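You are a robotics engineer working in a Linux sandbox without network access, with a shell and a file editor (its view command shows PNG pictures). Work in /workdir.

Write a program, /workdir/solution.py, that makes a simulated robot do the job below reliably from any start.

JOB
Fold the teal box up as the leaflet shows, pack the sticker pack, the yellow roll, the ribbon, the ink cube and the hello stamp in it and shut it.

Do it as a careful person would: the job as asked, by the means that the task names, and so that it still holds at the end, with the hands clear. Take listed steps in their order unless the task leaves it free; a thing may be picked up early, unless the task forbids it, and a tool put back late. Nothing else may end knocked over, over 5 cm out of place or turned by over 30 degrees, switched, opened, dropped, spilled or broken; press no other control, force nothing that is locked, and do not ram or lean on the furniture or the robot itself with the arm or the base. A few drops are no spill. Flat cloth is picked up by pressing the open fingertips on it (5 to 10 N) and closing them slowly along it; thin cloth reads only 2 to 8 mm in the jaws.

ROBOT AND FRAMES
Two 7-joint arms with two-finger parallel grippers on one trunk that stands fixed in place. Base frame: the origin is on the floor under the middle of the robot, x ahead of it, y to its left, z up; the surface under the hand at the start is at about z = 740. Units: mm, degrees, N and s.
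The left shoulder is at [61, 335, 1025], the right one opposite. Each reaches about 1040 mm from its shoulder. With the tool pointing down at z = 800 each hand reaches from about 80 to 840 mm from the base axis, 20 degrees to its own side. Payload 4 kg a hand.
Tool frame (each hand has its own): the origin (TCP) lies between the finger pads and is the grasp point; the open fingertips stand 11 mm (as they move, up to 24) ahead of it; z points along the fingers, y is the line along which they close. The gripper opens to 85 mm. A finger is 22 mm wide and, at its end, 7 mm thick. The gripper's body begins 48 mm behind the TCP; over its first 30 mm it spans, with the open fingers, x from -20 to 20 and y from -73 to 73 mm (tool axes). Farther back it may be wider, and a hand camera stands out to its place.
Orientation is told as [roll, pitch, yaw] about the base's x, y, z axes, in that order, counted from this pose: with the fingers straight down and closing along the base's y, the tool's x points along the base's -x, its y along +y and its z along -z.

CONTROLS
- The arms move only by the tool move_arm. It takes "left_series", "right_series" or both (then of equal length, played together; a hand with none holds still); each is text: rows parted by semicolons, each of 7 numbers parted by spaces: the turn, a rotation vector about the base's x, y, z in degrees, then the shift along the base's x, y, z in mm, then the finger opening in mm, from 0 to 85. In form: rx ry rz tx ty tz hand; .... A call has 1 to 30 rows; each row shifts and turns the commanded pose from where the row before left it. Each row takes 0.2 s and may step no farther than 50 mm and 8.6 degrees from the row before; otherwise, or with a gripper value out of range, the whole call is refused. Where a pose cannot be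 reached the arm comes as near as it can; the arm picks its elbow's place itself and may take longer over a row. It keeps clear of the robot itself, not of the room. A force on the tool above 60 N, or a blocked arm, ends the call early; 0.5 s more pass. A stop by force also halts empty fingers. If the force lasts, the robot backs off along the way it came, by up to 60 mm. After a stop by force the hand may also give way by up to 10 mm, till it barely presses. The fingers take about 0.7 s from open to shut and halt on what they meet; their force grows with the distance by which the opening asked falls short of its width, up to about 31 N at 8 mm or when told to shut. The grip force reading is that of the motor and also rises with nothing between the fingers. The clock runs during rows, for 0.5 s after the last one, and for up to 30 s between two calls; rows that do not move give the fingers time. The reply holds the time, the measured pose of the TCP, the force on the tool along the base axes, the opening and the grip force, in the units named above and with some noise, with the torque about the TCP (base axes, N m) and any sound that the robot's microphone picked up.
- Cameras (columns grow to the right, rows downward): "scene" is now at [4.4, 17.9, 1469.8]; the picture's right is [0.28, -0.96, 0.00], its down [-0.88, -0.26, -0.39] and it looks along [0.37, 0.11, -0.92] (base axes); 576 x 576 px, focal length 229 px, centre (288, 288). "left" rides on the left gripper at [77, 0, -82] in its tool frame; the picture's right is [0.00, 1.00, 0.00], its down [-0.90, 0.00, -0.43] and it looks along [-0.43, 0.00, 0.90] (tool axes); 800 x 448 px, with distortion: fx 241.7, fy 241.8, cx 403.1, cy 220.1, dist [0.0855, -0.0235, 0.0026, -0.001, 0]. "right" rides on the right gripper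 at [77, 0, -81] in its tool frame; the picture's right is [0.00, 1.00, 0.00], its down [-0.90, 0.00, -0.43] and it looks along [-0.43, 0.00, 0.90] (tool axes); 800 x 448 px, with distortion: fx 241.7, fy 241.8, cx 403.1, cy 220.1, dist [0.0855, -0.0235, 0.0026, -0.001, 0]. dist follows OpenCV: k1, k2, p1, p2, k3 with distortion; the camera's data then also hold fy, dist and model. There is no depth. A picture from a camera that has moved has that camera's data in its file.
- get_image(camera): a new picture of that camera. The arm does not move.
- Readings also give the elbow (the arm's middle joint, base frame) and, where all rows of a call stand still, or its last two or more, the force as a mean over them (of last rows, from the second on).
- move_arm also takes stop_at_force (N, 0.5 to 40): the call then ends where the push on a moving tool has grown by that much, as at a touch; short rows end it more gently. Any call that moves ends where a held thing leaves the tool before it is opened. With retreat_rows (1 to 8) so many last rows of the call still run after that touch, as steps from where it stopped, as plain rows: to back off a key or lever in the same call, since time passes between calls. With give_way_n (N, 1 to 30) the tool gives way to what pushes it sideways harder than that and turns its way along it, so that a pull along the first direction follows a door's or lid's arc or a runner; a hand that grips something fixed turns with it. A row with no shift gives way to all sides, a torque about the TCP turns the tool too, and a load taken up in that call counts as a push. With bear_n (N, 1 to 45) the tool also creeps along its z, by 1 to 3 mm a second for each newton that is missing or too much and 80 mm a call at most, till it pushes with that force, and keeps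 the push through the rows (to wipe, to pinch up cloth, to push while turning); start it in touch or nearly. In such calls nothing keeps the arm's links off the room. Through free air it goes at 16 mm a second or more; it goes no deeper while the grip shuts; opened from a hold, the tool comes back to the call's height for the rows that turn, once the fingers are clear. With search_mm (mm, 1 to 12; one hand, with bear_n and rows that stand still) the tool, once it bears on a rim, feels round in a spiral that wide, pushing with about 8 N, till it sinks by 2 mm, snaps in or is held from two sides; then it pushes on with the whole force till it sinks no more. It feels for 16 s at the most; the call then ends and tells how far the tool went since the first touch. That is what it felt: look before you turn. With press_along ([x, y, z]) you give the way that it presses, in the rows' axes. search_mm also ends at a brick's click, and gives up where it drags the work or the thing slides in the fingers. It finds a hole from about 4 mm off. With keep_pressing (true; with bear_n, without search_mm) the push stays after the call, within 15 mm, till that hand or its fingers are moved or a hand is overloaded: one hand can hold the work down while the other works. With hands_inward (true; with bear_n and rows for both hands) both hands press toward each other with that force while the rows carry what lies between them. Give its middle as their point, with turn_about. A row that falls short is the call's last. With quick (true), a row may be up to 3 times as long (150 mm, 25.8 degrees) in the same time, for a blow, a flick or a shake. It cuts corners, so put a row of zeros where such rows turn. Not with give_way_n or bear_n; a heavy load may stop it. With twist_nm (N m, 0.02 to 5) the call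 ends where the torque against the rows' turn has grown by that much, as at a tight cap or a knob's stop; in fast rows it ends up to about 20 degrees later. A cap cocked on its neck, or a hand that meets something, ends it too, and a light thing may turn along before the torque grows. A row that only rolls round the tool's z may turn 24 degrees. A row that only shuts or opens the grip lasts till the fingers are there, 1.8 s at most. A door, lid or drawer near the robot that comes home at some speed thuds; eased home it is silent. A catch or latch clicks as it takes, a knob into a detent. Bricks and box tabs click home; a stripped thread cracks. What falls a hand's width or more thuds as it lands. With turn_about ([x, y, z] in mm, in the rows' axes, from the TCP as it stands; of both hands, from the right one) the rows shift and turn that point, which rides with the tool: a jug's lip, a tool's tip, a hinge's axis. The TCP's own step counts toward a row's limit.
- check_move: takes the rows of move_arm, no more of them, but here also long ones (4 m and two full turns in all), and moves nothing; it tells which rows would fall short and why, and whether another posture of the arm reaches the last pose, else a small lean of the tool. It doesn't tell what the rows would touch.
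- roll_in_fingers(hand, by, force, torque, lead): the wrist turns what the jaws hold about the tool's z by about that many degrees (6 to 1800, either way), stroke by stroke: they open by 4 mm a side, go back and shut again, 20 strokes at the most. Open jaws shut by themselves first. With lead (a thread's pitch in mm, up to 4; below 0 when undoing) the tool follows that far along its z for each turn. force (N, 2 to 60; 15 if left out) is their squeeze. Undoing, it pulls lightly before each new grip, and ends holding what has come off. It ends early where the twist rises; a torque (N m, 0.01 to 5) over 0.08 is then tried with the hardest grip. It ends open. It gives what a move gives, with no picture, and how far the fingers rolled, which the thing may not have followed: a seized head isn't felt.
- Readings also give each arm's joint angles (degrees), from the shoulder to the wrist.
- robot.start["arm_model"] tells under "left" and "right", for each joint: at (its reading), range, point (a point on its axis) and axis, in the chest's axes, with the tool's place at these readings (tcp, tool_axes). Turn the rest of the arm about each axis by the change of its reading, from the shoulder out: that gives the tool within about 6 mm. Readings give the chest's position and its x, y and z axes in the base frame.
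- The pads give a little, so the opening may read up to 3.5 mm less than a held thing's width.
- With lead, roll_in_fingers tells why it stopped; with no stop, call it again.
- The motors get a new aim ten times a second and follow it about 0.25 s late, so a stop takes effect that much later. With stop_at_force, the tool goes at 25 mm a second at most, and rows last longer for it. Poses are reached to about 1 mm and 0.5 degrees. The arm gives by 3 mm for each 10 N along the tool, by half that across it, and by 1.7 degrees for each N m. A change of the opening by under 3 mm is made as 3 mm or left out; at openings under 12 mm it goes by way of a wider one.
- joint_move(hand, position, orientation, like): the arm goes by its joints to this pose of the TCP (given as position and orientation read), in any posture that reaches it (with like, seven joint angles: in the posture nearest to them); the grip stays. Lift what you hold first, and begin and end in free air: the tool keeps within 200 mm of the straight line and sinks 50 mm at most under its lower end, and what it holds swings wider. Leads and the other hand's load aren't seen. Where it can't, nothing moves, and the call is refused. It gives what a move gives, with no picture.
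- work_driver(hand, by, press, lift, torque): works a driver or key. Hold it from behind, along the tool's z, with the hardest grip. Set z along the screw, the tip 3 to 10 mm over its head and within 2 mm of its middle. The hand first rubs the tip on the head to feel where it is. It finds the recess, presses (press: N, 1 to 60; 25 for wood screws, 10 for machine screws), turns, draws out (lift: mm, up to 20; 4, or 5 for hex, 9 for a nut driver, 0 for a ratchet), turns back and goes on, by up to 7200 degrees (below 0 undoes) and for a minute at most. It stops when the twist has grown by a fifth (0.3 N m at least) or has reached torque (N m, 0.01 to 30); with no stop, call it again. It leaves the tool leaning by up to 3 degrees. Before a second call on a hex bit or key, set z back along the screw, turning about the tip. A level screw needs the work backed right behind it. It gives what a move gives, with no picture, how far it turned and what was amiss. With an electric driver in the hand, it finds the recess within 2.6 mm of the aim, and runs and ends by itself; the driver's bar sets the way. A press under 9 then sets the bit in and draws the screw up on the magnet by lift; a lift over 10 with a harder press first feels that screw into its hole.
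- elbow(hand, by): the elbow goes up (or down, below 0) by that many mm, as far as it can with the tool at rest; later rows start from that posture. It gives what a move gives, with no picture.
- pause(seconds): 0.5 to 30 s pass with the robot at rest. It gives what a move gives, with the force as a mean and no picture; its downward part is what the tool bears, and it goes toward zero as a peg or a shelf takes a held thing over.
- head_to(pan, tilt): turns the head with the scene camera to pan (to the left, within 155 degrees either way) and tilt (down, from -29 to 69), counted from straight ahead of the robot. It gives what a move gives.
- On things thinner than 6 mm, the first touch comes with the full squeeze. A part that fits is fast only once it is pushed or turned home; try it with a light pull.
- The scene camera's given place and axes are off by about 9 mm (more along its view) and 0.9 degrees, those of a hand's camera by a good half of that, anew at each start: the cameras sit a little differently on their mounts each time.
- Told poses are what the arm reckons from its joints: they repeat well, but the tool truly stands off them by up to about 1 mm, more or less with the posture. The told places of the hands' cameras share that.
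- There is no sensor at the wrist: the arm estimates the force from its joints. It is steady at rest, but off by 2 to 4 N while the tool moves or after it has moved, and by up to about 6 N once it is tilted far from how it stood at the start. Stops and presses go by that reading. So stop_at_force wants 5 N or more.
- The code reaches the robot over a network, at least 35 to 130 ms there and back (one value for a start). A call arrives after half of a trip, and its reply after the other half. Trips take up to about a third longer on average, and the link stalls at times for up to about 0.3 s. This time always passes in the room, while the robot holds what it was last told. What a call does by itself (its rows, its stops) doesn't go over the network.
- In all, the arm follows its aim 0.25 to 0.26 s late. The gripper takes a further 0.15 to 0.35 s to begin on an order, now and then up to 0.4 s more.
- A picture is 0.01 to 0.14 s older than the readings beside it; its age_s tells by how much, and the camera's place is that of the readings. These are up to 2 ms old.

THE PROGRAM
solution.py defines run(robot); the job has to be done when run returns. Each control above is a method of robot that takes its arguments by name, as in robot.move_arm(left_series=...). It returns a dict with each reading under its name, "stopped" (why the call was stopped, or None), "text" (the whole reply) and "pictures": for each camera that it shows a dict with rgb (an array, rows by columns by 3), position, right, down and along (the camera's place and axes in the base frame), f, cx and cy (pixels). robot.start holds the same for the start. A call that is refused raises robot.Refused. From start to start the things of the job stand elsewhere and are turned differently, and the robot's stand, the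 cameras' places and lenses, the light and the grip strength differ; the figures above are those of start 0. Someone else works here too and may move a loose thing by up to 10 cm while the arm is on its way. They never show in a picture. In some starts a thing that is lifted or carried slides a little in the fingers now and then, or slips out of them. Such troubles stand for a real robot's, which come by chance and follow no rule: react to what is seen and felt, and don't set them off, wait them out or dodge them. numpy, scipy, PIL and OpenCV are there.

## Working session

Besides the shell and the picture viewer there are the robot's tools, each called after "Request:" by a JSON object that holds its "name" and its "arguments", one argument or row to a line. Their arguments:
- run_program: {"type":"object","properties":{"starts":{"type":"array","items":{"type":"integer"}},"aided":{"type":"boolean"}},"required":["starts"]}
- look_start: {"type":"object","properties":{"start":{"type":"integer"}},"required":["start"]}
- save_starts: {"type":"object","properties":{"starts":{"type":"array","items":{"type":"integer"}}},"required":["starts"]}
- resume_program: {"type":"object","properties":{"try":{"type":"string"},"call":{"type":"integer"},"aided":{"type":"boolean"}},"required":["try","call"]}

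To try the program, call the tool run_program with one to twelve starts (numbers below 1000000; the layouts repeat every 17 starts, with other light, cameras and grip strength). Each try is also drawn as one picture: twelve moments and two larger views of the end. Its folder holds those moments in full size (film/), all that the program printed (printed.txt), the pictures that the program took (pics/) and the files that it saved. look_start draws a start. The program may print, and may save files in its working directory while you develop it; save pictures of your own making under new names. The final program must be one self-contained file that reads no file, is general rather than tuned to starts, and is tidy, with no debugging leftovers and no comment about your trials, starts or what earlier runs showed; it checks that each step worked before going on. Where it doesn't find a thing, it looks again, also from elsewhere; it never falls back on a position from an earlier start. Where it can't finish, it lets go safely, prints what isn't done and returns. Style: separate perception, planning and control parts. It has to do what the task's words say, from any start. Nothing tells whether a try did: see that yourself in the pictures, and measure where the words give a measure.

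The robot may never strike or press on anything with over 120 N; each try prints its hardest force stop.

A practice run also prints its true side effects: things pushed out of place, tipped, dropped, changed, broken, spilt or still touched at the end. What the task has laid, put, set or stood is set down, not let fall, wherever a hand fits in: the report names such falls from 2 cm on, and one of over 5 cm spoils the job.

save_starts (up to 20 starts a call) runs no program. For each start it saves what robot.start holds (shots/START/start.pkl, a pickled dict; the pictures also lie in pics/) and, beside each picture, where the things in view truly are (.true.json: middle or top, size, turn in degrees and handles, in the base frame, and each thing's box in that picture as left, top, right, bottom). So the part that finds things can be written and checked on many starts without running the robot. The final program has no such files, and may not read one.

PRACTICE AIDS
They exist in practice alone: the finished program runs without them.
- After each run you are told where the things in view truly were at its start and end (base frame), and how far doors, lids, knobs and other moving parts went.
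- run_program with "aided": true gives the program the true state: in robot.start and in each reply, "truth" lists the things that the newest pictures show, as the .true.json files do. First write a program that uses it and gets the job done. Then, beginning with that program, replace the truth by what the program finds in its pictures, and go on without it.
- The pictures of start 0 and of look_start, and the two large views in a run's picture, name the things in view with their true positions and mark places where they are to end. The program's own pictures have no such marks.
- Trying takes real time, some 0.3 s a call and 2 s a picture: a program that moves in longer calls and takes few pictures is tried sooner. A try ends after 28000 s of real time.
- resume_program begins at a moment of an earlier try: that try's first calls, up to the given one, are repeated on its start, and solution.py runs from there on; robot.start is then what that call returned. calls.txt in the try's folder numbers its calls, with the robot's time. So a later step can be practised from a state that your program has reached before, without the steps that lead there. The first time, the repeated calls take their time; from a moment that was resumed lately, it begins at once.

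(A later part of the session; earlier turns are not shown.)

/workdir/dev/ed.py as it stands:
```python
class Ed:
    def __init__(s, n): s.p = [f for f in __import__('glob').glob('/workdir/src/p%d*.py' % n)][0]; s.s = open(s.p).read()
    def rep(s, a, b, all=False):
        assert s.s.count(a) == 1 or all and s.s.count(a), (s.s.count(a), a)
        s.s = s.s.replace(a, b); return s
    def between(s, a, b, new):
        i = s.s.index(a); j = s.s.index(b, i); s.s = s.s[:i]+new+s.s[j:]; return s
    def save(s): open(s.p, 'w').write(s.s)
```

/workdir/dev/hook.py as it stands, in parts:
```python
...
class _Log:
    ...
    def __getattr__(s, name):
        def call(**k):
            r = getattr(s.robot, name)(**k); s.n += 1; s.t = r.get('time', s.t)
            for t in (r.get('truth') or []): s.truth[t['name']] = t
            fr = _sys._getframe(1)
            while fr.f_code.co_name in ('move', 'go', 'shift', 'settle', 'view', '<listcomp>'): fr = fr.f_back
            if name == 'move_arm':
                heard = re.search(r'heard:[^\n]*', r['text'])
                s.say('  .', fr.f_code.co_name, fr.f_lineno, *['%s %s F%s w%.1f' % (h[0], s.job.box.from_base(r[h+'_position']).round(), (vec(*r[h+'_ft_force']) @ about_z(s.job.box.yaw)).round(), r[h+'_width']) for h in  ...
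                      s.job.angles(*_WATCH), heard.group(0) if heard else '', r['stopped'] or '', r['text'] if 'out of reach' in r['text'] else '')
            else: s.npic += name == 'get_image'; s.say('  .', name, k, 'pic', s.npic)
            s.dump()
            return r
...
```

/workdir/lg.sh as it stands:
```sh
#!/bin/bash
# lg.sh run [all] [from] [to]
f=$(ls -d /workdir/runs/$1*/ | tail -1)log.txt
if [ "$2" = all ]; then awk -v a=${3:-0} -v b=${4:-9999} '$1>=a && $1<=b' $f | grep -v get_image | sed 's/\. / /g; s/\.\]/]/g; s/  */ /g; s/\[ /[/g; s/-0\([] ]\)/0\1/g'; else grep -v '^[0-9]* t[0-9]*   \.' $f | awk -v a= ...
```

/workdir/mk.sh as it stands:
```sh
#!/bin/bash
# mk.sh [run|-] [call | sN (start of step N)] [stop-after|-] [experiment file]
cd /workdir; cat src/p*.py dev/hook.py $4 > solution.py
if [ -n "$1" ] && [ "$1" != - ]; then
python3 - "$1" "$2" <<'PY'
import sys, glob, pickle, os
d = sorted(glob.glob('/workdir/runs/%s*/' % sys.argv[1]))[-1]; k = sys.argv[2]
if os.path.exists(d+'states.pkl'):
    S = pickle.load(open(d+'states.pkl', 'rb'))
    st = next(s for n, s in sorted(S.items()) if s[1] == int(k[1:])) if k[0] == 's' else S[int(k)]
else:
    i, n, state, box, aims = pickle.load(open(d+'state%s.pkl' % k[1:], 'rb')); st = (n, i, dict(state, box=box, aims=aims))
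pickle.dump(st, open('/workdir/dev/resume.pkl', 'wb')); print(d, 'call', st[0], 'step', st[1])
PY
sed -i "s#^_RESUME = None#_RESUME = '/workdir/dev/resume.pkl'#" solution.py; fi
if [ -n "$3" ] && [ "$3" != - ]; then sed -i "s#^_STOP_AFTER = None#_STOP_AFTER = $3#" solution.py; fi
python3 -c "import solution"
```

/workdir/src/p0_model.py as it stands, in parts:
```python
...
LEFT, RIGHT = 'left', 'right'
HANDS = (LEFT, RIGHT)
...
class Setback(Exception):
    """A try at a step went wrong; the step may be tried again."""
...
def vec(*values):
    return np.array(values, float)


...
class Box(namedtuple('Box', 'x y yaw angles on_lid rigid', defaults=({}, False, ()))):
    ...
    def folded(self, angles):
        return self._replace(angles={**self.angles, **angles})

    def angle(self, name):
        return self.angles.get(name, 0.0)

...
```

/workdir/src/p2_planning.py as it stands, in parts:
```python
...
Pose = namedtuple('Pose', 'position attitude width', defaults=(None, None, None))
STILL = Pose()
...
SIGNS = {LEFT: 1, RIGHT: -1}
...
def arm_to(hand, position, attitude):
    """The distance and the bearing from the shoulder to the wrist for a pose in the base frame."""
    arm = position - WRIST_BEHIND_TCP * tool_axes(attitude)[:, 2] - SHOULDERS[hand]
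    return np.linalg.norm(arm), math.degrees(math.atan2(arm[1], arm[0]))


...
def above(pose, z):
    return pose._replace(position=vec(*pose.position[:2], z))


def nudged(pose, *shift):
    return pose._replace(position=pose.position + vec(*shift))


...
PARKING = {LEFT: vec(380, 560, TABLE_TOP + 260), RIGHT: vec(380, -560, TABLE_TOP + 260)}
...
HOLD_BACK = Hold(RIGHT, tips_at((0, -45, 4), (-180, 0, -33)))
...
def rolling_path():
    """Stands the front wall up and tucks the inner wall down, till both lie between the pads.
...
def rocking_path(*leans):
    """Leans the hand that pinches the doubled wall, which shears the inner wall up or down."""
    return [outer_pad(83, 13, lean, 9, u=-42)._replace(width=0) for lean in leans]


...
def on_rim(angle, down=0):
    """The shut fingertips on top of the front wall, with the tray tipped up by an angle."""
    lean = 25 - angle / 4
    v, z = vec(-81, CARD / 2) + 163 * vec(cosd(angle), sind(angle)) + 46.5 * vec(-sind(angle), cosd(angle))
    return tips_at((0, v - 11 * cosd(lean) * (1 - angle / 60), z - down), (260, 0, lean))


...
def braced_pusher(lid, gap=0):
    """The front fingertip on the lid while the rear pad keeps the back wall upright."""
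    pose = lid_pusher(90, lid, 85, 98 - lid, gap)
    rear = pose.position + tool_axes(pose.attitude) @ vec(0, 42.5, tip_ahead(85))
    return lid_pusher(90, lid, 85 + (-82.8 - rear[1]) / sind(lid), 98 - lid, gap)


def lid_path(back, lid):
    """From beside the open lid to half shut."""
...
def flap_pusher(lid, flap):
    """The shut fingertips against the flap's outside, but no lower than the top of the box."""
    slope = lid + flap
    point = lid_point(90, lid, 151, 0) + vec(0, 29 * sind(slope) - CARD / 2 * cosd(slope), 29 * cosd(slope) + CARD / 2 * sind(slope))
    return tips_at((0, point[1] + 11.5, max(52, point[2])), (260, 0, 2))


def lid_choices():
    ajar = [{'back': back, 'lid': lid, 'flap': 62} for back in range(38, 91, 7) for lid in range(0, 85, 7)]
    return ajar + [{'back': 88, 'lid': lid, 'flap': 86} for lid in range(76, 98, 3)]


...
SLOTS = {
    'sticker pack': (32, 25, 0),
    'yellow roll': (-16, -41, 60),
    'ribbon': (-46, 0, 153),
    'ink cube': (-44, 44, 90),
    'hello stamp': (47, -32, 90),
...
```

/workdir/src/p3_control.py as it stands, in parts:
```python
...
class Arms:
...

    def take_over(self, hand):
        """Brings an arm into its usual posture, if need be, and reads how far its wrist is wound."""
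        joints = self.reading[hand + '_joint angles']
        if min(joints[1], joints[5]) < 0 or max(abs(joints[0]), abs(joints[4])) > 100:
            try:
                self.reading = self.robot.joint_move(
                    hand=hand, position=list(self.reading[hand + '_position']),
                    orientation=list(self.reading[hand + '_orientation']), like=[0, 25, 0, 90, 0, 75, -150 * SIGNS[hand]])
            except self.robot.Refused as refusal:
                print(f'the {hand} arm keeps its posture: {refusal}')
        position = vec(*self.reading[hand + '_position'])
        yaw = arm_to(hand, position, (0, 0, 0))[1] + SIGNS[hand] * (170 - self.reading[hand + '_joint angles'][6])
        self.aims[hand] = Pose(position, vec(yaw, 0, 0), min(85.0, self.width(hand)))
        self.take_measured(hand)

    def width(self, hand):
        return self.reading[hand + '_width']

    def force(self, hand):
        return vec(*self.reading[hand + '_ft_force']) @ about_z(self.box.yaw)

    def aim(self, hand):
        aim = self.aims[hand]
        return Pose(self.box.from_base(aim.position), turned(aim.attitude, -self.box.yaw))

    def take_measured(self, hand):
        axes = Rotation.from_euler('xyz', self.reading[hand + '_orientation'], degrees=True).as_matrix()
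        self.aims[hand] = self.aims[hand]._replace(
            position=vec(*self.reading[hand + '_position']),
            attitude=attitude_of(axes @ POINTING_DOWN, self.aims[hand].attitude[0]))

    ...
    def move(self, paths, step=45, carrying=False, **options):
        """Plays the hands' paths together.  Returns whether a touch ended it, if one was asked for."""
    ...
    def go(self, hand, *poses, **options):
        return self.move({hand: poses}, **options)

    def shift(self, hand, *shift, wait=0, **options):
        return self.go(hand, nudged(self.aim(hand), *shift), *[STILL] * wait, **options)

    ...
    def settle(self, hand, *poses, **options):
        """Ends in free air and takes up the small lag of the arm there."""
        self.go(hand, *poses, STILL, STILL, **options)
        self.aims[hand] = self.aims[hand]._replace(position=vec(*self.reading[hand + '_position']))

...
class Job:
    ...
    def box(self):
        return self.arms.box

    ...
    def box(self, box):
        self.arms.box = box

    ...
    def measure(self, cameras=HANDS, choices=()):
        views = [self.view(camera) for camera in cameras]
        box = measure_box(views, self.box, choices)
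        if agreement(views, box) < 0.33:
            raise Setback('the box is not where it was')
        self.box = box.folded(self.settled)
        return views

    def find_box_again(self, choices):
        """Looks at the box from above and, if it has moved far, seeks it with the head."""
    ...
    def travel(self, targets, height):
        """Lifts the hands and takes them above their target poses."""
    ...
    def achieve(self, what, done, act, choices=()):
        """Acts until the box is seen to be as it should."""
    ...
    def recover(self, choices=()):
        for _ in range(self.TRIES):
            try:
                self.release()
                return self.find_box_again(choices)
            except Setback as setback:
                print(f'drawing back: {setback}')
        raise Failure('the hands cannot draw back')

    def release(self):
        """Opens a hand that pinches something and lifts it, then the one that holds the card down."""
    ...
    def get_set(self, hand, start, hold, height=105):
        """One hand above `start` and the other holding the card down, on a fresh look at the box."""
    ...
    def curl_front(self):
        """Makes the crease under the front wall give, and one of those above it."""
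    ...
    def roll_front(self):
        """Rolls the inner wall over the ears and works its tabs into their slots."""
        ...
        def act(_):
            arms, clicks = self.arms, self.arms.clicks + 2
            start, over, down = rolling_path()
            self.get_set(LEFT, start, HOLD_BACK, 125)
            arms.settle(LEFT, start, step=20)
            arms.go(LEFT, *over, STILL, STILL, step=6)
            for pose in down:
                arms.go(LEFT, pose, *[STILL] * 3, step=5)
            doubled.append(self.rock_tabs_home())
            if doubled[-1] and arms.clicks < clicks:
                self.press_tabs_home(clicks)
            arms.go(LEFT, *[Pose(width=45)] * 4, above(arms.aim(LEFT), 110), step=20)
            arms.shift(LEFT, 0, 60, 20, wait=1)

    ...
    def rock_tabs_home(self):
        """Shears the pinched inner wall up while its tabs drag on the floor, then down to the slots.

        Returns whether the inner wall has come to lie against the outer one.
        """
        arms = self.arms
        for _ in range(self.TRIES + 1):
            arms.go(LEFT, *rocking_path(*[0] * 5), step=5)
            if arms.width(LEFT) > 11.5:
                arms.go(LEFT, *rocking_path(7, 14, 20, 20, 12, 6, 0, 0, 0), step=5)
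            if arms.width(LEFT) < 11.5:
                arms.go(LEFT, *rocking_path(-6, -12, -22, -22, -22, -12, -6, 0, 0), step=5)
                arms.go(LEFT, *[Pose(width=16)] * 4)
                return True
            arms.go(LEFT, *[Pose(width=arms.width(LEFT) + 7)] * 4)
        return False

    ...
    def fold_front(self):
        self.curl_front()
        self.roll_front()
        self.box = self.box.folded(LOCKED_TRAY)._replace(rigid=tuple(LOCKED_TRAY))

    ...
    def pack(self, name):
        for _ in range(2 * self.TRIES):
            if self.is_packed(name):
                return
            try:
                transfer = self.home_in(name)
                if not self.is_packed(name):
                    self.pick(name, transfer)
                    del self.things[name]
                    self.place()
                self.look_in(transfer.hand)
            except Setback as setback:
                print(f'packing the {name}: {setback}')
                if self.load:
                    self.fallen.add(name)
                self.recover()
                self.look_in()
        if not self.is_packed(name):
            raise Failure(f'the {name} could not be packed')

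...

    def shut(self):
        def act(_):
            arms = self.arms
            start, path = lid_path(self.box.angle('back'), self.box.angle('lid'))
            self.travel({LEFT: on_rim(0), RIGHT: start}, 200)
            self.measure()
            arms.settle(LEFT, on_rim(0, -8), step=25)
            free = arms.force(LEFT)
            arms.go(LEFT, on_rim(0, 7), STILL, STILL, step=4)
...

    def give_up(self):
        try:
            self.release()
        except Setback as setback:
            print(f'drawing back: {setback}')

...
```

```bash
cd /workdir && W=330 ./lg.sh 068_start52 all 174 260 | grep -v 'rock_tabs\|press ' | cut -c1-330 | head -70; ls runs/068_start52/ | head -20; sed -n 175,182p runs/068_start52/calls.txt | cut -c1-200
```

```text
174 t369 M 0.01 0.01 all 0.01 [419.2 -240.6 -0.3] err [-42.8 8.4 -27.3] fs 66/83 ns 66/82 ffe 87/92 fbe 88/89 nfe 85/92 nbe 88/80 front 55/67 rim 13/43 inner 9/13
174 t369 !! locking the front wall: the box is not where it was
175 t384 release 1575 l [-43 139 148] F[1 1 0] w45.2 r [6 -58 33] F[1 3 51] w0.0 front=67.0 rim=42.5 inner=13.3 
176 t387 release 1575 l [-43 139 149] F[1 1 -1] w45.2 r [0 -58 144] F[2 -1 -2] w0.0 front=66.9 rim=42.5 inner=13.3 
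177 t393 fly 1384 l [0 150 198] F[1 0 0] w0.0 r [-1 -170 193] F[1 0 -1] w0.0 front=66.9 rim=42.5 inner=13.3 
178 t394 fly 1389 l [0 150 198] F[0 1 0] w0.0 r [0 -170 201] F[1 -1 -2] w0.0 front=66.9 rim=42.5 inner=13.3 
180 t394 M 0.05 0.01 all 0.03 [419.8 -240.1 -0.4] err [-40.2 8.9 -28.4] fs 84/83 ns 84/79 ffe 87/91 fbe 88/89 nfe 85/92 nbe 88/77 front 57/67 rim 50/42 inner 30/13
181 t407 fly 1384 l [-47 801 258] F[1 0 0] w0.0 r [0 -170 200] F[0 -1 -2] w0.0 front=66.9 rim=42.5 inner=13.3 
182 t410 fly 1384 l [-47 800 258] F[1 1 0] w0.0 r [-37 -320 260] F[1 1 -1] w0.0 front=66.9 rim=42.5 inner=13.3 
184 t418 fly 1384 l [0 149 197] F[2 0 1] w0.0 r [-62 -137 200] F[0 0 0] w0.0 front=66.9 rim=42.5 inner=13.3 
186 t418 M 0.57 0.66 all 0.65 [459.6 -249 28.5] err [-0.4 0 0.5] fs 83/83 ns 80/79 ffe 87/91 fbe 90/89 nfe 85/92 nbe 88/77 front 58/67 rim 30/42 inner 51/13
187 t434 fly 1384 l [-43 168 122] F[1 0 -1] w39.9 r [0 -58 125] F[1 -1 -1] w0.0 front=66.9 rim=42.5 inner=13.3 
188 t435 fly 1389 l [-41 169 125] F[0 1 0] w39.9 r [-1 -58 125] F[1 -2 -1] w0.0 front=66.9 rim=42.5 inner=13.3 
190 t435 M 0.74 0.66 all 0.73 [460 -247.8 28.4] err [0 1.2 0.4] fs 84/83 ns 80/79 ffe 91/91 fbe 90/89 nfe 86/92 nbe 88/77 front 59/67 rim 30/42 inner 51/13
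191 t437 hold_down 1579 l [-43 168 125] F[0 0 0] w39.9 r [0 -57 50] F[1 0 -1] w0.0 front=66.9 rim=42.5 inner=13.3 
192 t438 hold_down 1580 l [-43 168 125] F[0 0 0] w39.9 r [0 -57 31] F[1 0 0] w0.0 front=66.9 rim=42.5 inner=13.3 
196 t442 M 0.75 all 0.75 [461.1 -246.8 28.2] err [1.1 2.2 0.2] fs 88/83 ns 77/79 ffe 91/91 fbe 88/89 nfe 86/92 nbe 88/77 front 60/67 rim 30/42 inner 51/13
197 t445 act 1707 l [-42 169 64] F[0 0 0] w39.9 r [-1 -59 23] F[0 2 34] w0.0 front=66.9 rim=42.5 inner=13.3 
198 t451 act 1708 l [-42 65 62] F[1 6 10] w39.5 r [-1 -59 23] F[0 1 33] w0.0 front=91.3 rim=59.5 inner=23.3 
199 t453 act 1710 l [-42 68 56] F[0 5 10] w35.0 r [-1 -59 23] F[0 1 33] w0.0 front=91.7 rim=60.7 inner=18.7 
200 t454 act 1710 l [-42 71 52] F[0 4 14] w31.5 r [-1 -59 23] F[0 1 33] w0.0 front=91.9 rim=64.1 inner=16.6 
201 t456 act 1710 l [-42 71 52] F[1 5 20] w31.5 r [-1 -59 23] F[0 1 33] w0.0 front=91.9 rim=64.6 inner=16.2 
202 t458 act 1710 l [-42 72 46] F[2 4 19] w33.8 r [-1 -59 23] F[0 1 33] w0.0 front=90.1 rim=72.8 inner=18.0 
203 t459 act 1710 l [-42 73 45] F[1 1 18] w34.6 r [-1 -59 23] F[0 1 33] w0.0 front=87.8 rim=76.3 inner=17.8 
219 t511 act 1714 l [-42 79 110] F[0 0 0] w47.9 r [-1 -59 23] F[0 1 33] w0.0 front=67.1 rim=45.7 inner=13.5 
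220 t513 act 1715 l [-42 139 130] F[2 -1 0] w44.8 r [-1 -59 23] F[0 1 33] w0.0 front=67.1 rim=45.7 inner=13.5 
222 t513 M 0.33 0.54 all 0.45 [460.5 -248 28.4] err [0.5 1 0.4] fs 84/84 ns 84/85 ffe 91/97 fbe 89/89 nfe 86/92 nbe 89/77 front 58/67 rim 50/46 inner 30/14
223 t524 fly 1384 l [-41 170 124] F[0 0 0] w39.9 r [0 -58 23] F[0 1 33] w0.0 front=67.1 rim=45.7 inner=13.5 
224 t526 act 1707 l [-42 169 63] F[1 0 1] w39.9 r [0 -58 23] F[0 1 33] w0.0 front=67.1 rim=45.7 inner=13.5 
225 t532 act 1708 l [-42 64 62] F[0 5 9] w35.3 r [0 -58 23] F[0 1 33] w0.0 front=90.8 rim=76.3 inner=33.4 
226 t534 act 1710 l [-41 66 56] F[0 0 3] w31.2 r [0 -59 24] F[0 0 3] w0.0 front=90.7 rim=91.9 inner=29.6 stopped in row 5 (left hand): the held thing left the tool; the commanded pose is now the measured one 
227 t535 act 1710 l [-41 67 52] F[0 -1 7] w30.4 r [0 -59 23] F[-4 -1 40] w0.0 front=90.7 rim=97.8 inner=31.1 
228 t536 act 1710 l [-41 70 46] F[0 0 6] w23.2 r [0 -59 23] F[-4 -1 40] w0.0 front=90.6 rim=98.1 inner=49.9 
229 t538 act 1710 l [-41 71 43] F[1 -1 9] w21.3 r [0 -59 23] F[-4 -1 40] w0.0 front=90.6 rim=98.3 inner=56.6 
230 t540 act 1710 l [-41 72 42] F[0 -2 15] w20.9 r [0 -59 23] F[-3 -1 40] w0.0 front=89.6 rim=97.5 inner=59.2 
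231 t541 act 1710 l [-41 73 43] F[-1 -3 15] w19.8 r [0 -59 23] F[-4 -1 40] w0.0 front=88.6 rim=95.4 inner=63.5 
238 t559 act 1714 l [-42 81 110] F[1 0 1] w45.2 r [0 -61 23] F[-4 -3 39] w0.0 front=89.5 rim=79.6 inner=99.4 
239 t560 act 1715 l [-43 142 129] F[1 0 0] w45.2 r [0 -61 23] F[-4 -3 39] w0.0 front=89.5 rim=79.6 inner=99.4 
241 t560 M 0.71 0.77 all 0.78 [461.4 -250.9 28.6] err [0.4 1.1 0.6] fs 89/89 ns 88/89 ffe 90/90 fbe 89/89 nfe 90/90 nbe 88/77 front 87/90 rim 80/80 inner 98/99
241 t560 ===== 4 the back wall
242 t574 act 1649 l [-1 80 99] F[0 0 1] w35.3 r [0 -57 23] F[-3 -2 39] w0.0 front=89.5 rim=79.6 inner=99.3 
243 t575 act 1650 l [1 77 46] F[1 0 2] w35.3 r [0 -57 23] F[-3 -3 39] w0.0 front=89.5 rim=79.6 inner=99.3 
244 t577 act 1651 l [0 79 46] F[-1 2 2] w9.5 r [0 -57 23] F[-3 -3 39] w0.0 front=89.5 rim=80.7 inner=99.8 
245 t578 let_go 1504 l [0 77 46] F[0 2 4] w9.5 r [-3 -53 34] F[1 0 -2] w0.0 front=89.6 rim=80.9 inner=99.6 
246 t580 travel 1523 l [0 77 46] F[-1 2 4] w9.5 r [-2 -54 129] F[1 -1 -1] w0.0 front=89.6 rim=81.0 inner=99.5 
247 t582 fly 1384 l [0 77 46] F[-1 1 4] w9.5 r [0 -170 148] F[1 -1 0] w0.0 front=89.6 rim=81.0 inner=99.5 
248 t586 act 1660 l [0 77 46] F[1 -1 2] w9.5 r [0 -170 148] F[2 -1 0] w0.0 front=89.6 rim=81.0 inner=99.5 
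249 t589 act 1661 l [0 77 105] F[1 1 -1] w35.3 r [0 -170 148] F[2 -1 0] w0.0 front=89.4 rim=80.9 inner=98.0 
251 t589 M 0.60 0.86 all 0.78 [417.6 -245.7 0.4] err [-0.4 -0.7 0.4] fs 89/89 ns 89/89 ffe 90/90 fbe 91/89 nfe 90/90 nbe 88/77 front 90/89 rim 81/81 inner 98/98
252 t594 fly 1384 l [0 115 105] F[0 0 -2] w0.0 r [1 -119 104] F[1 -1 -2] w0.0 front=89.4 rim=80.9 inner=98.0 
254 t594 M 0.79 0.82 all 0.85 [417.5 -245.4 0.7] err [-0.5 -0.4 0.7] fs 89/89 ns 89/89 ffe 90/90 fbe 91/89 nfe 90/90 nbe 87/77 front 90/89 rim 81/81 inner 98/98
255 t596 hold_down 1579 l [1 114 105] F[-1 -2 0] w0.0 r [1 -119 48] F[3 -1 1] w0.0 front=89.4 rim=80.9 inner=98.0 
256 t597 hold_down 1580 l [1 114 105] F[-1 -2 0] w0.0 r [1 -119 30] F[1 0 0] w0.0 front=89.4 rim=80.9 inner=98.0 
260 t602 M 0.79 all 0.79 [417.3 -245.1 0.6] err [-0.7 -0.1 0.6] fs 89/89 ns 89/89 ffe 90/90 fbe 91/89 nfe 90/90 nbe 88/77 front 90/89 rim 81/81 inner 98/98
calls.txt
film
film.png
log.txt
m014.pkl
m021.pkl
m033.pkl
m043.pkl
m046.pkl
m051.pkl
m063.pkl
m068.pkl
m075.pkl
m080.pkl
m087.pkl
m092.pkl
m097.pkl
m102.pkl
m109.pkl
m122.pkl
175 383.8 s move_arm
176 386.9 s move_arm
177 392.7 s move_arm
178 393.7 s move_arm
179 393.8 s get_image
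180 393.9 s get_image
181 407.4 s move_arm
182 409.6 s move_arm
```

```bash
cd /workdir && W=420 ./lg.sh 068_start52 all 260 420 | grep -v 'rock_tabs\|press \| M ' | grep -i -B2 'reach\|!!' | cut -c1-420 | head -50
```

```text
272 t634 fly 1384 l [-6 -99 155] F[0 1 1] w0.0 r [-99 -217 105] F[0 -1 0] w59.7 front=89.7 rim=73.1 inner=105.6 time: 633.8
273 t635 fly 1384 l [-7 -101 155] F[1 1 0] w0.0 r [-99 -217 105] F[0 -1 0] w59.7 front=89.7 rim=73.1 inner=105.6 time: 634.6
273 t635 !! folding the near wing: a pose was out of reach
274 t636 release 1575 l [-7 -101 155] F[1 1 0] w0.0 r [-99 -217 150] F[1 1 -1] w59.7 front=89.7 rim=73.1 inner=105.6 
275 t637 fly 1384 l [-7 -97 156] F[1 0 0] w0.0 r [-82 -209 159] F[0 1 -2] w0.0 front=89.7 rim=73.1 inner=105.6 time: 636.8
275 t637 !! drawing back: a pose was out of reach
276 t638 fly 1384 l [-7 -94 156] F[1 -1 -1] w0.0 r [-66 -201 167] F[1 0 -1] w0.0 front=89.7 rim=73.1 inner=105.6 time: 637.9
276 t638 !! drawing back: a pose was out of reach
277 t639 fly 1384 l [-8 -94 160] F[1 -1 0] w0.0 r [-58 -198 171] F[2 0 -1] w0.0 front=89.7 rim=73.1 inner=105.6 time: 638.8
278 t640 fly 1384 l [-9 -90 161] F[1 -1 -2] w0.0 r [-50 -194 175] F[0 0 0] w0.0 front=89.7 rim=73.1 inner=105.6 time: 639.5
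278 t640 !! drawing back: a pose was out of reach
279 t641 fly 1384 l [-8 -87 163] F[1 0 0] w0.0 r [-32 -186 184] F[0 -1 -1] w0.0 front=89.7 rim=73.1 inner=105.6 time: 640.8
279 t641 !! drawing back: a pose was out of reach
279 t641 !! Stopped at the wings and the flap the hands cannot draw back
```

```bash
cd /workdir && awk '$1=="272" || $1=="273" {p=1} $1=="274"{p=0} p' runs/068_start52/log.txt | cut -c1-400 | head -24; W=200 ./lg.sh 068_start52 all 260 272 | cut -c1-200; grep -c . runs/068_start52/log.txt; grep -h 'left_joint' runs/068_start52/log.txt | head
```

```text
272 t634   . fly 1384 l [ -6. -99. 155.] F[-0.  1.  1.] w0.0 r [ -99. -217.  105.] F[ 0. -1.  0.] w59.7 front=89.7 rim=73.1 inner=105.6   time: 633.8
left_position: [411.8, -344.4, 894.9]
left_orientation: [23.3, 18.1, 157.6]
left_ft_force: [-0.2, 0.5, 0.9]
left_moment: [0.01, 0.11, 0.0]
left_width: 0.0
left_gripper_force: 28.5
left_joint angles: [86.6, 68.2, 77.8, 63.9, 91.1, -71.7, -175.0]
left_elbow: [94.0, -62.2, 1175.0]
left hand out of reach, approached as far as the arm can: row 1 (row 1: joint 7 at its end (1 is at the shoulder); short by 25.0 mm and 7.0 degrees)
right_position: [319.9, -463.1, 845.3]
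right_orientation: [-6.7, -11.9, 94.2]
right_ft_force: [0.3, -0.8, 0.2]
right_moment: [0.26, 0.29, 0.22]
right_width: 59.7
right_gripper_force: 0.0
right_joint angles: [-40.2, 20.5, 1.4, 129.8, -23.6, 35.9, -25.1]
right_elbow: [168.9, -429.1, 1419.0]
left joints allow a turn about the tool's z of: [350.0, 0.0]
right joints allow a turn about the tool's z of: [200.0, -320.0]
chest position: [0.0, 0.0, 1025.0]
chest axes: [[1.0, 0.0, 0.0], [0.0, 1.0, 0.0], [0.0, 0.0, 1.0]]
head pan, tilt: [-6.6, 57.6]
273 t635   . fly 1384 l [  -7. -101.  155.] F[1. 1. 0.] w0.0 r [ -99. -217.  105.] F[ 0. -1.  0.] w59.7 front=89.7 rim=73.1 inner=105.6   time: 634.6
260 t602 M 0.79 all 0.79 [417.3 -245.1 0.6] err [-0.7 -0.1 0.6] fs 89/89 ns 89/89 ffe 90/90 fbe 91/89 nfe 90/90 nbe 88/77 front 90/89 rim 81/81 inner 98/98
261 t604 act 1770 l [0 116 44] F[0 -1 1] w0.0 r [1 -120 23] F[1 -1 37] w0.0 front=89.4 rim=81.0 inner=98.0 
262 t608 act 1771 l [1 71 119] F[-3 13 5] w0.0 r [1 -120 23] F[3 -2 37] w0.0 front=89.9 rim=73.6 inner=105.1 
263 t615 act 1772 l [0 -105 191] F[-1 3 8] w0.0 r [1 -120 23] F[3 -1 37] w0.0 front=90.5 rim=73.0 inner=105.7 
264 t615 act 1772 l [0 -105 191] F[-1 3 8] w0.0 r [1 -120 23] F[3 -1 37] w0.0 front=90.6 rim=73.0 inner=105.7 
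265 t618 act 1773 l [0 39 187] F[0 0 -1] w0.0 r [1 -120 23] F[2 -1 37] w0.0 front=89.7 rim=73.1 inner=105.6 
267 t618 M 0.79 0.31 all 0.72 [417.1 -245.1 0.5] err [-0.8 0.6 0.5] fs 89/88 ns 89/89 ffe 90/90 fbe 89/88 nfe 90/90 nbe 88/87 front 90/90 rim 81/73 inner 98/106 back 39/40
267 t618 ===== 5 the wings and the flap
268 t625 let_go 1504 l [0 39 187] F[0 -1 0] w0.0 r [-1 -119 36] F[2 2 -2] w0.0 front=89.7 rim=73.1 inner=105.6 
269 t626 travel 1523 l [0 39 187] F[0 0 0] w0.0 r [0 -119 130] F[2 -1 -2] w0.0 front=89.7 rim=73.1 inner=105.6 
270 t630 fly 1384 l [0 39 187] F[1 0 -1] w0.0 r [-99 -217 130] F[1 -1 0] w59.7 front=89.7 rim=73.1 inner=105.6 
271 t633 fly 1384 l [-6 -99 156] F[1 0 0] w0.0 r [-99 -217 105] F[0 -1 0] w59.7 front=89.7 rim=73.1 inner=105.6 time: 633.0
272 t634 fly 1384 l [-6 -99 155] F[0 1 1] w0.0 r [-99 -217 105] F[0 -1 0] w59.7 front=89.7 rim=73.1 inner=105.6 time: 633.8
496
left_joint angles: [86.3, 67.5, 76.5, 63.3, 93.0, -71.0, -175.6]
left_joint angles: [86.6, 68.2, 77.8, 63.9, 91.1, -71.7, -175.0]
left_joint angles: [86.9, 69.2, 79.6, 63.8, 89.5, -72.8, -175.2]
left_joint angles: [87.2, 68.9, 79.8, 64.7, 89.6, -72.6, -175.1]
left_joint angles: [86.5, 67.3, 76.6, 64.3, 92.9, -71.4, -175.5]
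left_joint angles: [87.1, 68.5, 79.9, 64.3, 90.5, -73.6, -175.7]
left_joint angles: [87.5, 68.8, 81.4, 65.2, 89.4, -74.6, -175.1]
left_joint angles: [87.2, 68.2, 80.8, 65.0, 90.6, -75.0, -175.4]
```

```bash
cd /workdir && W=250 ./lg.sh 068_start58 all 352 400 | sed 's/front=.*inner=[0-9.]*//' | cut -c1-250 | head -50; for d in runs/06[4-8]*/; do grep ' M ' $d/log.txt | grep 'flap' | grep -v 'lid [0-9]/\|lid -\?[0-9]/' | grep ' lid [0-9][0-9]/' | sed 's/.*all/all/; s/\[.*\] fs.* back/ back/' | head -1; done
```

```text
352 t820 place 1895 l [-44 42 34] F[0 2 2] w32.8 r [-104 -322 260] F[2 -1 1] w0.0  
353 t822 unload 1902 l [-44 43 33] F[0 1 0] w39.6 r [-104 -322 260] F[2 -1 0] w0.0  
354 t823 unload 1903 l [-44 43 91] F[1 1 -1] w39.6 r [-104 -322 260] F[2 -1 0] w0.0  
355 t827 fly 1384 l [-45 1 150] F[0 1 0] w85.3 r [-104 -322 260] F[1 -1 0] w0.0  
356 t827 M 0.86 all 0.86 [432.3 -225.8 9.2] err [-0.7 -0.8 0.2] fs 89/89 ns 89/89 ffe 90/90 fbe 89/87 nfe 90/90 nbe 88/86 front 90/90 rim 81/80 inner 98/99 back 39/39 flap 51/53 fw 99/99 nw 93/93
356 t827 T left ribbon [-46.7 -3.3 -9.2] e[-0.3 -0.4 0 ] cube [-43.8 41.6 -90.2] e[0.5 -0.7 0 ] roll [-16.7 -42.7 -9.2] e[-1.4 -0.6 0 ] pack [34 22.2 -0.2] e[-0.6 -0.4 0 ]
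356 t827 ===== 11 packing the hello stamp
357 t832 fly 1384 l [236 383 105] F[0 1 -1] w52.6 r [-105 -322 260] F[0 0 -1] w0.0  
358 t832 T left stamp [236 378.4 -90.2] e[-1 -0.6 1 ]
359 t834 fly 1384 l [236 383 105] F[0 1 -1] w52.6 r [-105 -322 260] F[0 0 -1] w0.0  
360 t836 pick 1875 l [236 384 59] F[0 1 0] w52.6 r [-104 -322 260] F[0 0 -1] w0.0  
361 t838 pick 1876 l [237 382 32] F[0 1 0] w52.6 r [-105 -322 260] F[0 0 -1] w0.0  
362 t840 pick 1878 l [237 382 32] F[0 1 -1] w29.9 r [-105 -322 260] F[0 0 -1] w0.0  
363 t841 place 1888 l [236 383 68] F[0 0 0] w29.9 r [-104 -322 260] F[0 0 -1] w0.0  
364 t845 fly 1384 l [47 -33 86] F[1 1 0] w29.9 r [-105 -322 260] F[2 -2 1] w0.0  
365 t845 M 0.68 all 0.68 [432.8 -227 9 ] err [-0.2 -2 0 ] fs 89/89 ns 89/89 ffe 90/90 fbe 90/87 nfe 90/90 nbe 89/86 front 90/90 rim 81/80 inner 98/99 back 39/39 flap 51/53 fw 98/99 nw 93/93
366 t847 place 1894 l [47 -33 86] F[1 1 -1] w29.9 r [-104 -321 260] F[2 -2 1] w0.0  
367 t850 place 1895 l [46 -33 35] F[0 1 3] w29.9 r [-104 -321 260] F[1 -2 1] w0.0  
368 t852 unload 1902 l [46 -33 33] F[1 -1 0] w36.7 r [-104 -321 260] F[1 -2 1] w0.0  
369 t853 unload 1903 l [45 -33 91] F[1 0 -1] w36.7 r [-104 -321 260] F[2 -2 1] w0.0  
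370 t857 fly 1384 l [-46 1 151] F[1 0 0] w85.3 r [-104 -321 260] F[1 -1 1] w0.0  
371 t857 M 0.86 all 0.86 [432.6 -225.6 9.1] err [-0.4 0.4 0.1] fs 89/89 ns 89/89 ffe 90/90 fbe 89/87 nfe 90/90 nbe 89/86 front 90/90 rim 81/80 inner 98/99 back 39/39 flap 51/53 fw 98/99 nw 93/93
371 t857 T left ribbon [-47.1 -2.8 -9.1] e[-0.5 0.1 0 ] cube [-44.1 41.8 -90.1] e[0.4 -0.3 0 ] roll [-16.8 -42.4 -9.1] e[-1.3 -0.1 0 ] pack [33.9 22.3 -0.1] e[-0.4 -0.3 0 ] stamp [45.1 -38 -90.1] e[-0.9 0 0 ]
371 t857 ===== 12 shutting the box
372 t861 fly 1384 l [-1 83 200] F[0 1 0] w0.0 r [0 -292 200] F[0 0 1] w85.0  
374 t861 M 0.91 0.60 all 0.76 [432.5 -225.9 9.1] err [-0.5 0.1 0.1] fs 89/89 ns 89/89 ffe 90/90 fbe 88/87 nfe 90/90 nbe 88/86 front 90/90 rim 81/80 inner 98/99 back 39/39 flap 50/53 fw 99/99 nw 94/93
375 t864 act 1948 l [-1 83 82] F[1 0 0] w0.0 r [1 -292 200] F[0 0 1] w85.0  
376 t866 act 1950 l [0 82 73] F[-1 1 7] w0.0 r [1 -292 200] F[0 0 1] w85.0  
377 t868 act 1953 l [0 82 73] F[-1 1 7] w0.0 r [0 -292 67] F[1 1 2] w85.0  
378 t875 act 1954 l [0 82 73] F[-1 1 7] w0.0 r [0 -65 87] F[1 -1 0] w85.0  
379 t876 act 1954 l [0 82 73] F[-1 1 7] w0.0 r [0 -62 71] F[-1 0 2] w85.3  
380 t878 act 1955 l [0 127 84] F[0 1 0] w0.0 r [0 -61 71] F[-1 1 2] w85.3  
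381 t880 act 1956 l [0 128 108] F[1 1 0] w0.0 r [0 -51 65] F[1 0 2] w85.3  
382 t881 act 1958 l [0 128 108] F[1 1 0] w0.0 r [0 -51 65] F[1 0 2] w85.3  
383 t886 act 1959 l [1 74 92] F[1 5 -2] w0.0 r [0 -51 67] F[0 0 5] w86.0  
384 t888 act 1961 l [1 81 74] F[1 2 -3] w0.0 r [1 -46 61] F[1 -2 8] w85.7  
385 t890 act 1963 l [0 105 82] F[0 1 -1] w0.0 r [1 -45 60] F[1 -1 6] w85.7  
386 t891 act 1964 l [0 175 142] F[1 0 0] w0.0 r [0 -45 59] F[1 -3 3] w85.7  
387 t894 act 1965 l [0 174 141] F[1 -1 0] w0.0 r [0 -43 52] F[1 -1 2] w85.3  
388 t896 act 1966 l [0 174 141] F[1 -1 0] w0.0 r [0 -46 62] F[2 1 -1] w85.0  
389 t900 act 1967 l [0 174 141] F[1 -1 0] w0.0 r [0 -51 87] F[1 0 -2] w85.0  
390 t902 act 1968 l [0 174 141] F[1 -1 0] w0.0 r [0 -90 196] F[-1 0 -1] w85.0  
392 t902 M 0.59 0.75 all 0.73 [431.4 -221.4 8.6] err [-1.6 -0.4 -0.4] fs 89/89 ns 89/89 ffe 90/90 fbe 88/90 nfe 90/90 nbe 88/90 front 90/90 rim 81/80 inner 98/99 back 86/88 lid 89/92 flap 86/88 fw 99/98 nw 94/92
393 t918 fly 1384 l [0 82 200] F[0 0 -1] w0.0 r [0 -36 200] F[-1 2 1] w85.0  
395 t918 M 0.80 0.77 all 0.82 [431.2 -221.7 8.8] err [-1.8 -0.7 -0.2] fs 89/89 ns 89/89 ffe 90/90 fbe 88/90 nfe 90/90 nbe 88/90 front 90/90 rim 81/80 inner 98/99 back 88/88 lid 92/92 flap 86/88 fw 99/98 nw 94/92
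396 t920 act 1948 l [0 82 83] F[1 0 1] w0.0 r [0 -36 200] F[-1 1 1] w85.0  
397 t922 act 1950 l [0 82 73] F[0 2 9] w0.0 r [0 -36 200] F[-1 1 1] w85.0  
398 t924 act 1953 l [0 82 73] F[0 2 9] w0.0 r [1 -42 70] F[-3 -9 22] w82.8  
399 t927 act 1954 l [1 80 73] F[0 -1 7] w0.0 r [-1 -47 69] F[0 12 16] w81.4  
400 t929 act 1955 l [0 127 84] F[1 1 -1] w0.0 r [0 -51 70] F[0 7 17] w81.7  
all 0.67  back 90/87 lid 88/93 flap 86/87 fw 92/93 nw 93/91
all 0.71  back 88/88 lid 91/92 flap 86/87 fw 98/97 nw 93/92
all 0.62  back 88/88 lid 97/92 flap 86/87 fw 94/92 nw 96/93
all 0.80  back 88/87 lid 91/92 flap 86/87 fw 93/91 nw 95/93
all 0.72  back 87/88 lid 91/92 flap 86/87 fw 91/90 nw 92/91
all 0.78  back 87/87 lid 94/92 flap 86/87 fw 91/90 nw 101/99
all 0.85  back 88/88 lid 89/92 flap 86/88 fw 95/92 nw 93/92
all 0.88  back 87/87 lid 93/93 flap 86/87 fw 94/92 nw 92/90
all 0.83  back 88/88 lid 89/92 flap 86/87 fw 99/100 nw 96/92
all 0.85  back 89/87 lid 88/93 flap 86/87 fw 99/99 nw 103/99
all 0.85  back 89/88 lid 94/92 flap 86/88 fw 93/91 nw 95/92
all 0.71  back 90/88 lid 88/92 flap 86/87 fw 99/99 nw 96/93
all 0.77  back 88/88 lid 91/92 flap 86/88 fw 92/91 nw 93/91
all 0.81  back 86/87 lid 94/92 flap 86/88 fw 99/98 nw 93/92
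all 0.77  back 85/88 lid 94/92 flap 86/87 fw 98/98 nw 101/100
all 0.81  back 86/88 lid 97/92 flap 86/88 fw 98/98 nw 94/93
all 0.75  back 85/87 lid 94/93 flap 86/87 fw 93/92 nw 93/92
all 0.65  back 88/88 lid 91/92 flap 86/87 fw 99/98 nw 96/92
all 0.66  back 89/88 lid 89/93 flap 86/87 fw 99/99 nw 102/99
all 0.64  back 90/88 lid 88/92 flap 86/87 fw 95/93 nw 93/92
all 0.70  back 87/88 lid 94/92 flap 86/88 fw 94/92 nw 94/92
all 0.80  back 85/88 lid 93/92 flap 86/88 fw 99/99 nw 103/99
all 0.68  back 87/88 lid 94/92 flap 86/87 fw 99/99 nw 93/90
all 0.73  back 86/88 lid 89/92 flap 86/88 fw 99/98 nw 94/92
all 0.67  back 89/87 lid 94/92 flap 86/87 fw 93/91 nw 91/91
all 0.65  back 89/88 lid 94/92 flap 86/87 fw 92/91 nw 94/91
```

```bash
cd /workdir && cat > /tmp/e1.py <<'E'
import sys; sys.path.insert(0,'/workdir/dev')
from ed import Ed
e = Ed(3)
e.between("    def take_over(self, hand):", "    def width(self, hand):", '''    def is_flipped(self, hand):
        return self.reading[hand + '_joint angles'][5] < 0

    def take_over(self, hand, position=None):
        """Brings an arm into its usual posture, if need be, and reads how far its wrist is wound."""
        joints = self.reading[hand + '_joint angles']
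        if min(joints[1], joints[5]) < 0 or max(abs(joints[0]), abs(joints[4])) > 100:
            position = self.reading[hand + '_position'] if position is None else position
            try:
                self.reading = self.robot.joint_move(hand=hand, position=list(position), orientation=[0, 0, 0],
                                                     like=[0, 25, 0, 90, 0, 75, -150 * SIGNS[hand]])
            except self.robot.Refused as refusal:
                print(f'the {hand} arm keeps its posture: {refusal}')
        position = vec(*self.reading[hand + '_position'])
        yaw = arm_to(hand, position, (0, 0, 0))[1] + SIGNS[hand] * (170 - self.reading[hand + '_joint angles'][6])
        self.aims[hand] = Pose(position, vec(yaw, 0, 0), min(85.0, self.width(hand)))
        self.take_measured(hand)

''')
e.rep('''                self.release()
                return self.find_box_again(choices)
''', '''                self.release()
                for hand in filter(self.arms.is_flipped, HANDS):
                    self.arms.go(hand, above(self.arms.aim(hand), 260))
                    self.arms.take_over(hand, PARKING[hand])
                return self.find_box_again(choices)
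''')
e.rep('''            start, over, down = rolling_path()
            self.get_set(LEFT, start, HOLD_BACK, 125)
            arms.settle(LEFT, start, step=20)
            arms.go(LEFT, *over, STILL, STILL, step=6)
            for pose in down:
                arms.go(LEFT, pose, *[STILL] * 3, step=5)
''', '''            start, over, down = rolling_path()
            self.curl_front()
            self.get_set(LEFT, start, HOLD_BACK, 125)
            arms.settle(LEFT, start, step=20)
            free = arms.force(LEFT)
            arms.go(LEFT, *over, STILL, STILL, step=6)
            for pose in down:
                arms.go(LEFT, pose, *[STILL] * 3, step=5)
                if (arms.force(LEFT) - free)[2] > 27:
                    raise Setback('the inner wall is caught on its way down')
''')
e.rep('''        for _ in range(self.TRIES + 1):
            arms.go(LEFT, *rocking_path(*[0] * 5), step=5)
            if arms.width(LEFT) > 11.5:
                arms.go(LEFT, *rocking_path(7, 14, 20, 20, 12, 6, 0, 0, 0), step=5)
''', '''        for _ in range(2 * self.TRIES):
            arms.go(LEFT, *rocking_path(*[0] * 5), step=5)
            if arms.width(LEFT) > 11.5:
                arms.go(LEFT, *rocking_path(7, 14, 20, 20, 12, 6, 0, 0, 0), step=5)
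            if not 5 < arms.width(LEFT) < 28:
                raise Setback('the doubled wall is not between the fingers')
''')
e.rep('''        self.curl_front()
        self.roll_front()
''', '''        self.roll_front()
''')
e.between("    def shut(self):", "    def give_up(self):", '''    def swing_lid(self, start, path):
        """Raises the back wall and half shuts the lid, while the other hand keeps the tray down."""
        arms = self.arms
        arms.settle(LEFT, on_rim(0, -8), step=25)
        free = arms.force(LEFT)
        arms.go(LEFT, on_rim(0, 7), STILL, STILL, step=4)
        if (arms.force(LEFT) - free)[2] < 5:
            raise Setback('the front wall is not held down')
        arms.settle(RIGHT, start, step=25)
        arms.go(RIGHT, *path, STILL, STILL, step=12)
        arms.go(LEFT, on_rim(0, -8), nudged(on_rim(0, -8), 0, 45, 0), step=12)

    def tuck_flap(self, lid):
        """Bends the flap in and keeps it so while the lid comes down, till it is behind the wall."""
        arms, bending = self.arms, max(70, lid)
        arms.move({RIGHT: [braced_pusher(a) for a in range(lid, bending + 1, 3)],
                   LEFT: [nudged(flap_pusher(bending, 55), 0, 30, 0)]}, step=12)
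        arms.settle(LEFT)
        arms.go(LEFT, *[flap_pusher(bending, a) for a in range(50, 186 - bending, 5)], STILL, STILL, step=6)
        angles = range(bending + 2, 83, 2)
        arms.move({RIGHT: [braced_pusher(a) for a in angles] + [STILL] * 2,
                   LEFT: [flap_pusher(a, 185 - a) for a in angles]}, step=3)
        arms.shift(LEFT, 0, 25, 5, step=8)
        arms.shift(LEFT, 0, 70, 60)

    def press_lid(self):
        arms = self.arms
        arms.go(RIGHT, *[braced_pusher(a) for a in (84, 86, 88, 90)], braced_pusher(90, -2), *[STILL] * 10, step=3)
        arms.shift(RIGHT, 0, -4, 10, step=4)
        arms.shift(RIGHT, 0, -4, 25, wait=10, step=4)
        arms.shift(RIGHT, 0, -40, 110, wait=5, step=20)

    def shut(self):
        def closing():
            return self.box.angle('back') + self.box.angle('lid')

        def is_shut():
            return self.box.angle('back') > 80 and closing() > 173

        def act(_):
            arms, lid = self.arms, max(55, int(closing()) - 90)
            if closing() < 145:
                start, path = lid_path(self.box.angle('back'), self.box.angle('lid'))
                self.travel({LEFT: on_rim(0), RIGHT: start}, 200)
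                self.measure()
                self.swing_lid(start, path)
            else:
                self.travel({LEFT: nudged(on_rim(0), 0, 70, 0), RIGHT: braced_pusher(lid, 15)}, 200)
                self.measure()
                if is_shut():
                    return
                arms.settle(RIGHT, nudged(braced_pusher(lid, 15), 0, -8, 0), step=20)
                arms.go(RIGHT, braced_pusher(lid), step=4)
            if lid < 79:
                self.tuck_flap(lid)
            self.press_lid()
            self.box = self.box.folded({'back': 88, 'lid': 91, 'flap': 87})

        for name in SLOTS:
            self.pack(name)
        self.achieve('shutting the lid', is_shut, act, lid_choices())

''')
e.save()
h = open('/workdir/dev/hook.py').read()
h = h.replace("""'%s %s F%s w%.1f' % (h[0],""", """'%s %s F%s w%.1f' % (h[0],""").replace("""s.job.angles(*_WATCH), heard""", """'j%d,%d' % tuple(r[h+'_joint angles'][5] for h in HANDS), s.job.angles(*_WATCH), heard""")
h = h.replace("""r['text'] if 'out of reach' in r['text'] else ''""", """' '.join(l for l in r['text'].splitlines() if 'out of reach' in l or 'joint angles' in l) if 'out of reach' in r['text'] else ''""")
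open('/workdir/dev/hook.py','w').write(h)
E
python3 /tmp/e1.py && cat dev/x_w.py && ./mk.sh 068_start52 123 3 dev/x_w.py
```

```text
_WATCH = ('front', 'rim', 'inner', 'near side', 'near front ear')
/workdir/runs/068_start52/ call 123 step 3
```

Request:
{"name": "resume_program", "arguments": {
  "try": "068_start52",
  "call": 123,
  "aided": true
}}

```text
start 52: the program ran to its end; ended at 428 s after 61 calls; force stops 0; side effects: none; picture: runs/073_start52/film.png
truly, at the start (base frame, mm): teal box middle [402.0, -199.0, 741.0], turned 170.0 degrees; sticker pack middle [590.0, 133.0, 748.0], turned -83.0 degrees; teal box inside top [401.0, -201.0, 743.0], turned 170.0 degrees; yellow roll middle [290.0, 123.0, 751.0], turned -173.0 degrees; ribbon middle [481.0, 64.0, 749.0], turned 157.0 degrees; ink cube middle [654.0, 103.0, 749.0], turned 2.0 degrees; hello stamp middle [401.0, 202.0, 750.0], turned -180.0 degrees; black thumb nut middle [500.0, 400.0, 867.0], turned -90.0 degrees; white drive gear middle [500.0, 400.0, 853.0], turned -90.0 degrees; orange collar middle [500.0, 400.0, 841.0], turned -90.0 degrees; ball bearing middle [500.0, 400.0, 829.0], turned -90.0 degrees; brass sleeve middle [500.0, 400.0, 815.0], turned -90.0 degrees; green guide wheel middle [500.0, 400.0, 801.0], turned -90.0 degrees; new roller middle [450.0, 280.0, 754.0], turned -90.0 degrees; worn roller middle [500.0, 400.0, 782.0], turned -90.0 degrees; teal box leaflet middle [696.0, -181.0, 873.0], turned -92.0 degrees
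truly, at the end (base frame, mm): teal box middle [422.0, -240.0, 742.0], turned 180.0 degrees; sticker pack middle [590.0, 133.0, 748.0], turned -83.0 degrees; teal box inside top [422.0, -241.0, 743.0], turned 180.0 degrees; yellow roll middle [290.0, 123.0, 751.0], turned -173.0 degrees; ribbon middle [481.0, 64.0, 749.0], turned 157.0 degrees; ink cube middle [654.0, 103.0, 749.0], turned 2.0 degrees; hello stamp middle [401.0, 202.0, 750.0], turned -180.0 degrees; teal box right back ear middle [360.0, -319.0, 765.0], turned to 87.9 degrees (shut 90.0, open 0.0); teal box left back ear middle [483.0, -319.0, 765.0], turned to 89.0 degrees (shut 90.0, open 0.0); teal box wall top middle [422.0, -161.0, 787.0], turned to 81.2 degrees (shut 90.0, open 0.0); teal box back wall middle [422.0, -344.0, 742.0], turned to -0.1 degrees (shut 90.0, open 0.0); teal box right front ear middle [364.0, -161.0, 765.0], turned to 89.6 degrees (shut 90.0, open 0.0); teal box front wall middle [422.0, -158.0, 764.0], turned to 89.4 degrees (shut 90.0, open 0.0); teal box inner wall middle [422.0, -165.0, 765.0], turned to 97.8 degrees (shut 90.0, open 0.0); teal box right side middle [335.0, -239.0, 764.0], turned to 88.7 degrees (shut 90.0, open 0.0); teal box left side middle [509.0, -240.0, 764.0], turned to 88.7 degrees (shut 90.0, open 0.0)
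truly, parts that move: teal box back wall turns from 90 (shut) to 0 (open) degrees: 0.3 at the start, -0.5 to 0.5 on the way, -0.1 at the end; teal box right back ear turns from 90 (shut) to 0 (open) degrees: 88 at the start, 87.9 to 88 on the way, 87.9 at the end; teal box left back ear turns from 90 (shut) to 0 (open) degrees: 89.1 at the start, 89 to 89.1 on the way, 89 at the end; teal box inner wall turns from 90 (shut) to 0 (open) degrees: 10.3 at the start, 10.3 to 122.1 on the way, 97.8 at the end; teal box wall top turns from 90 (shut) to 0 (open) degrees: 9.1 at the start, 9.1 to 81.2 on the way, 81.2 at the end; teal box right side turns from 90 (shut) to 0 (open) degrees: 66.8 at the start, 66.8 to 88.7 on the way, 88.7 at the end; teal box left side turns from 90 (shut) to 0 (open) degrees: 66.3 at the start, 66.3 to 88.7 on the way, 88.7 at the end; teal box right front ear turns from 90 (shut) to 0 (open) degrees: 88.7 at the start, 88.6 to 108.6 on the way, 89.6 at the end
locking the front wall: the doubled wall is not between the fingers
done t=428
```

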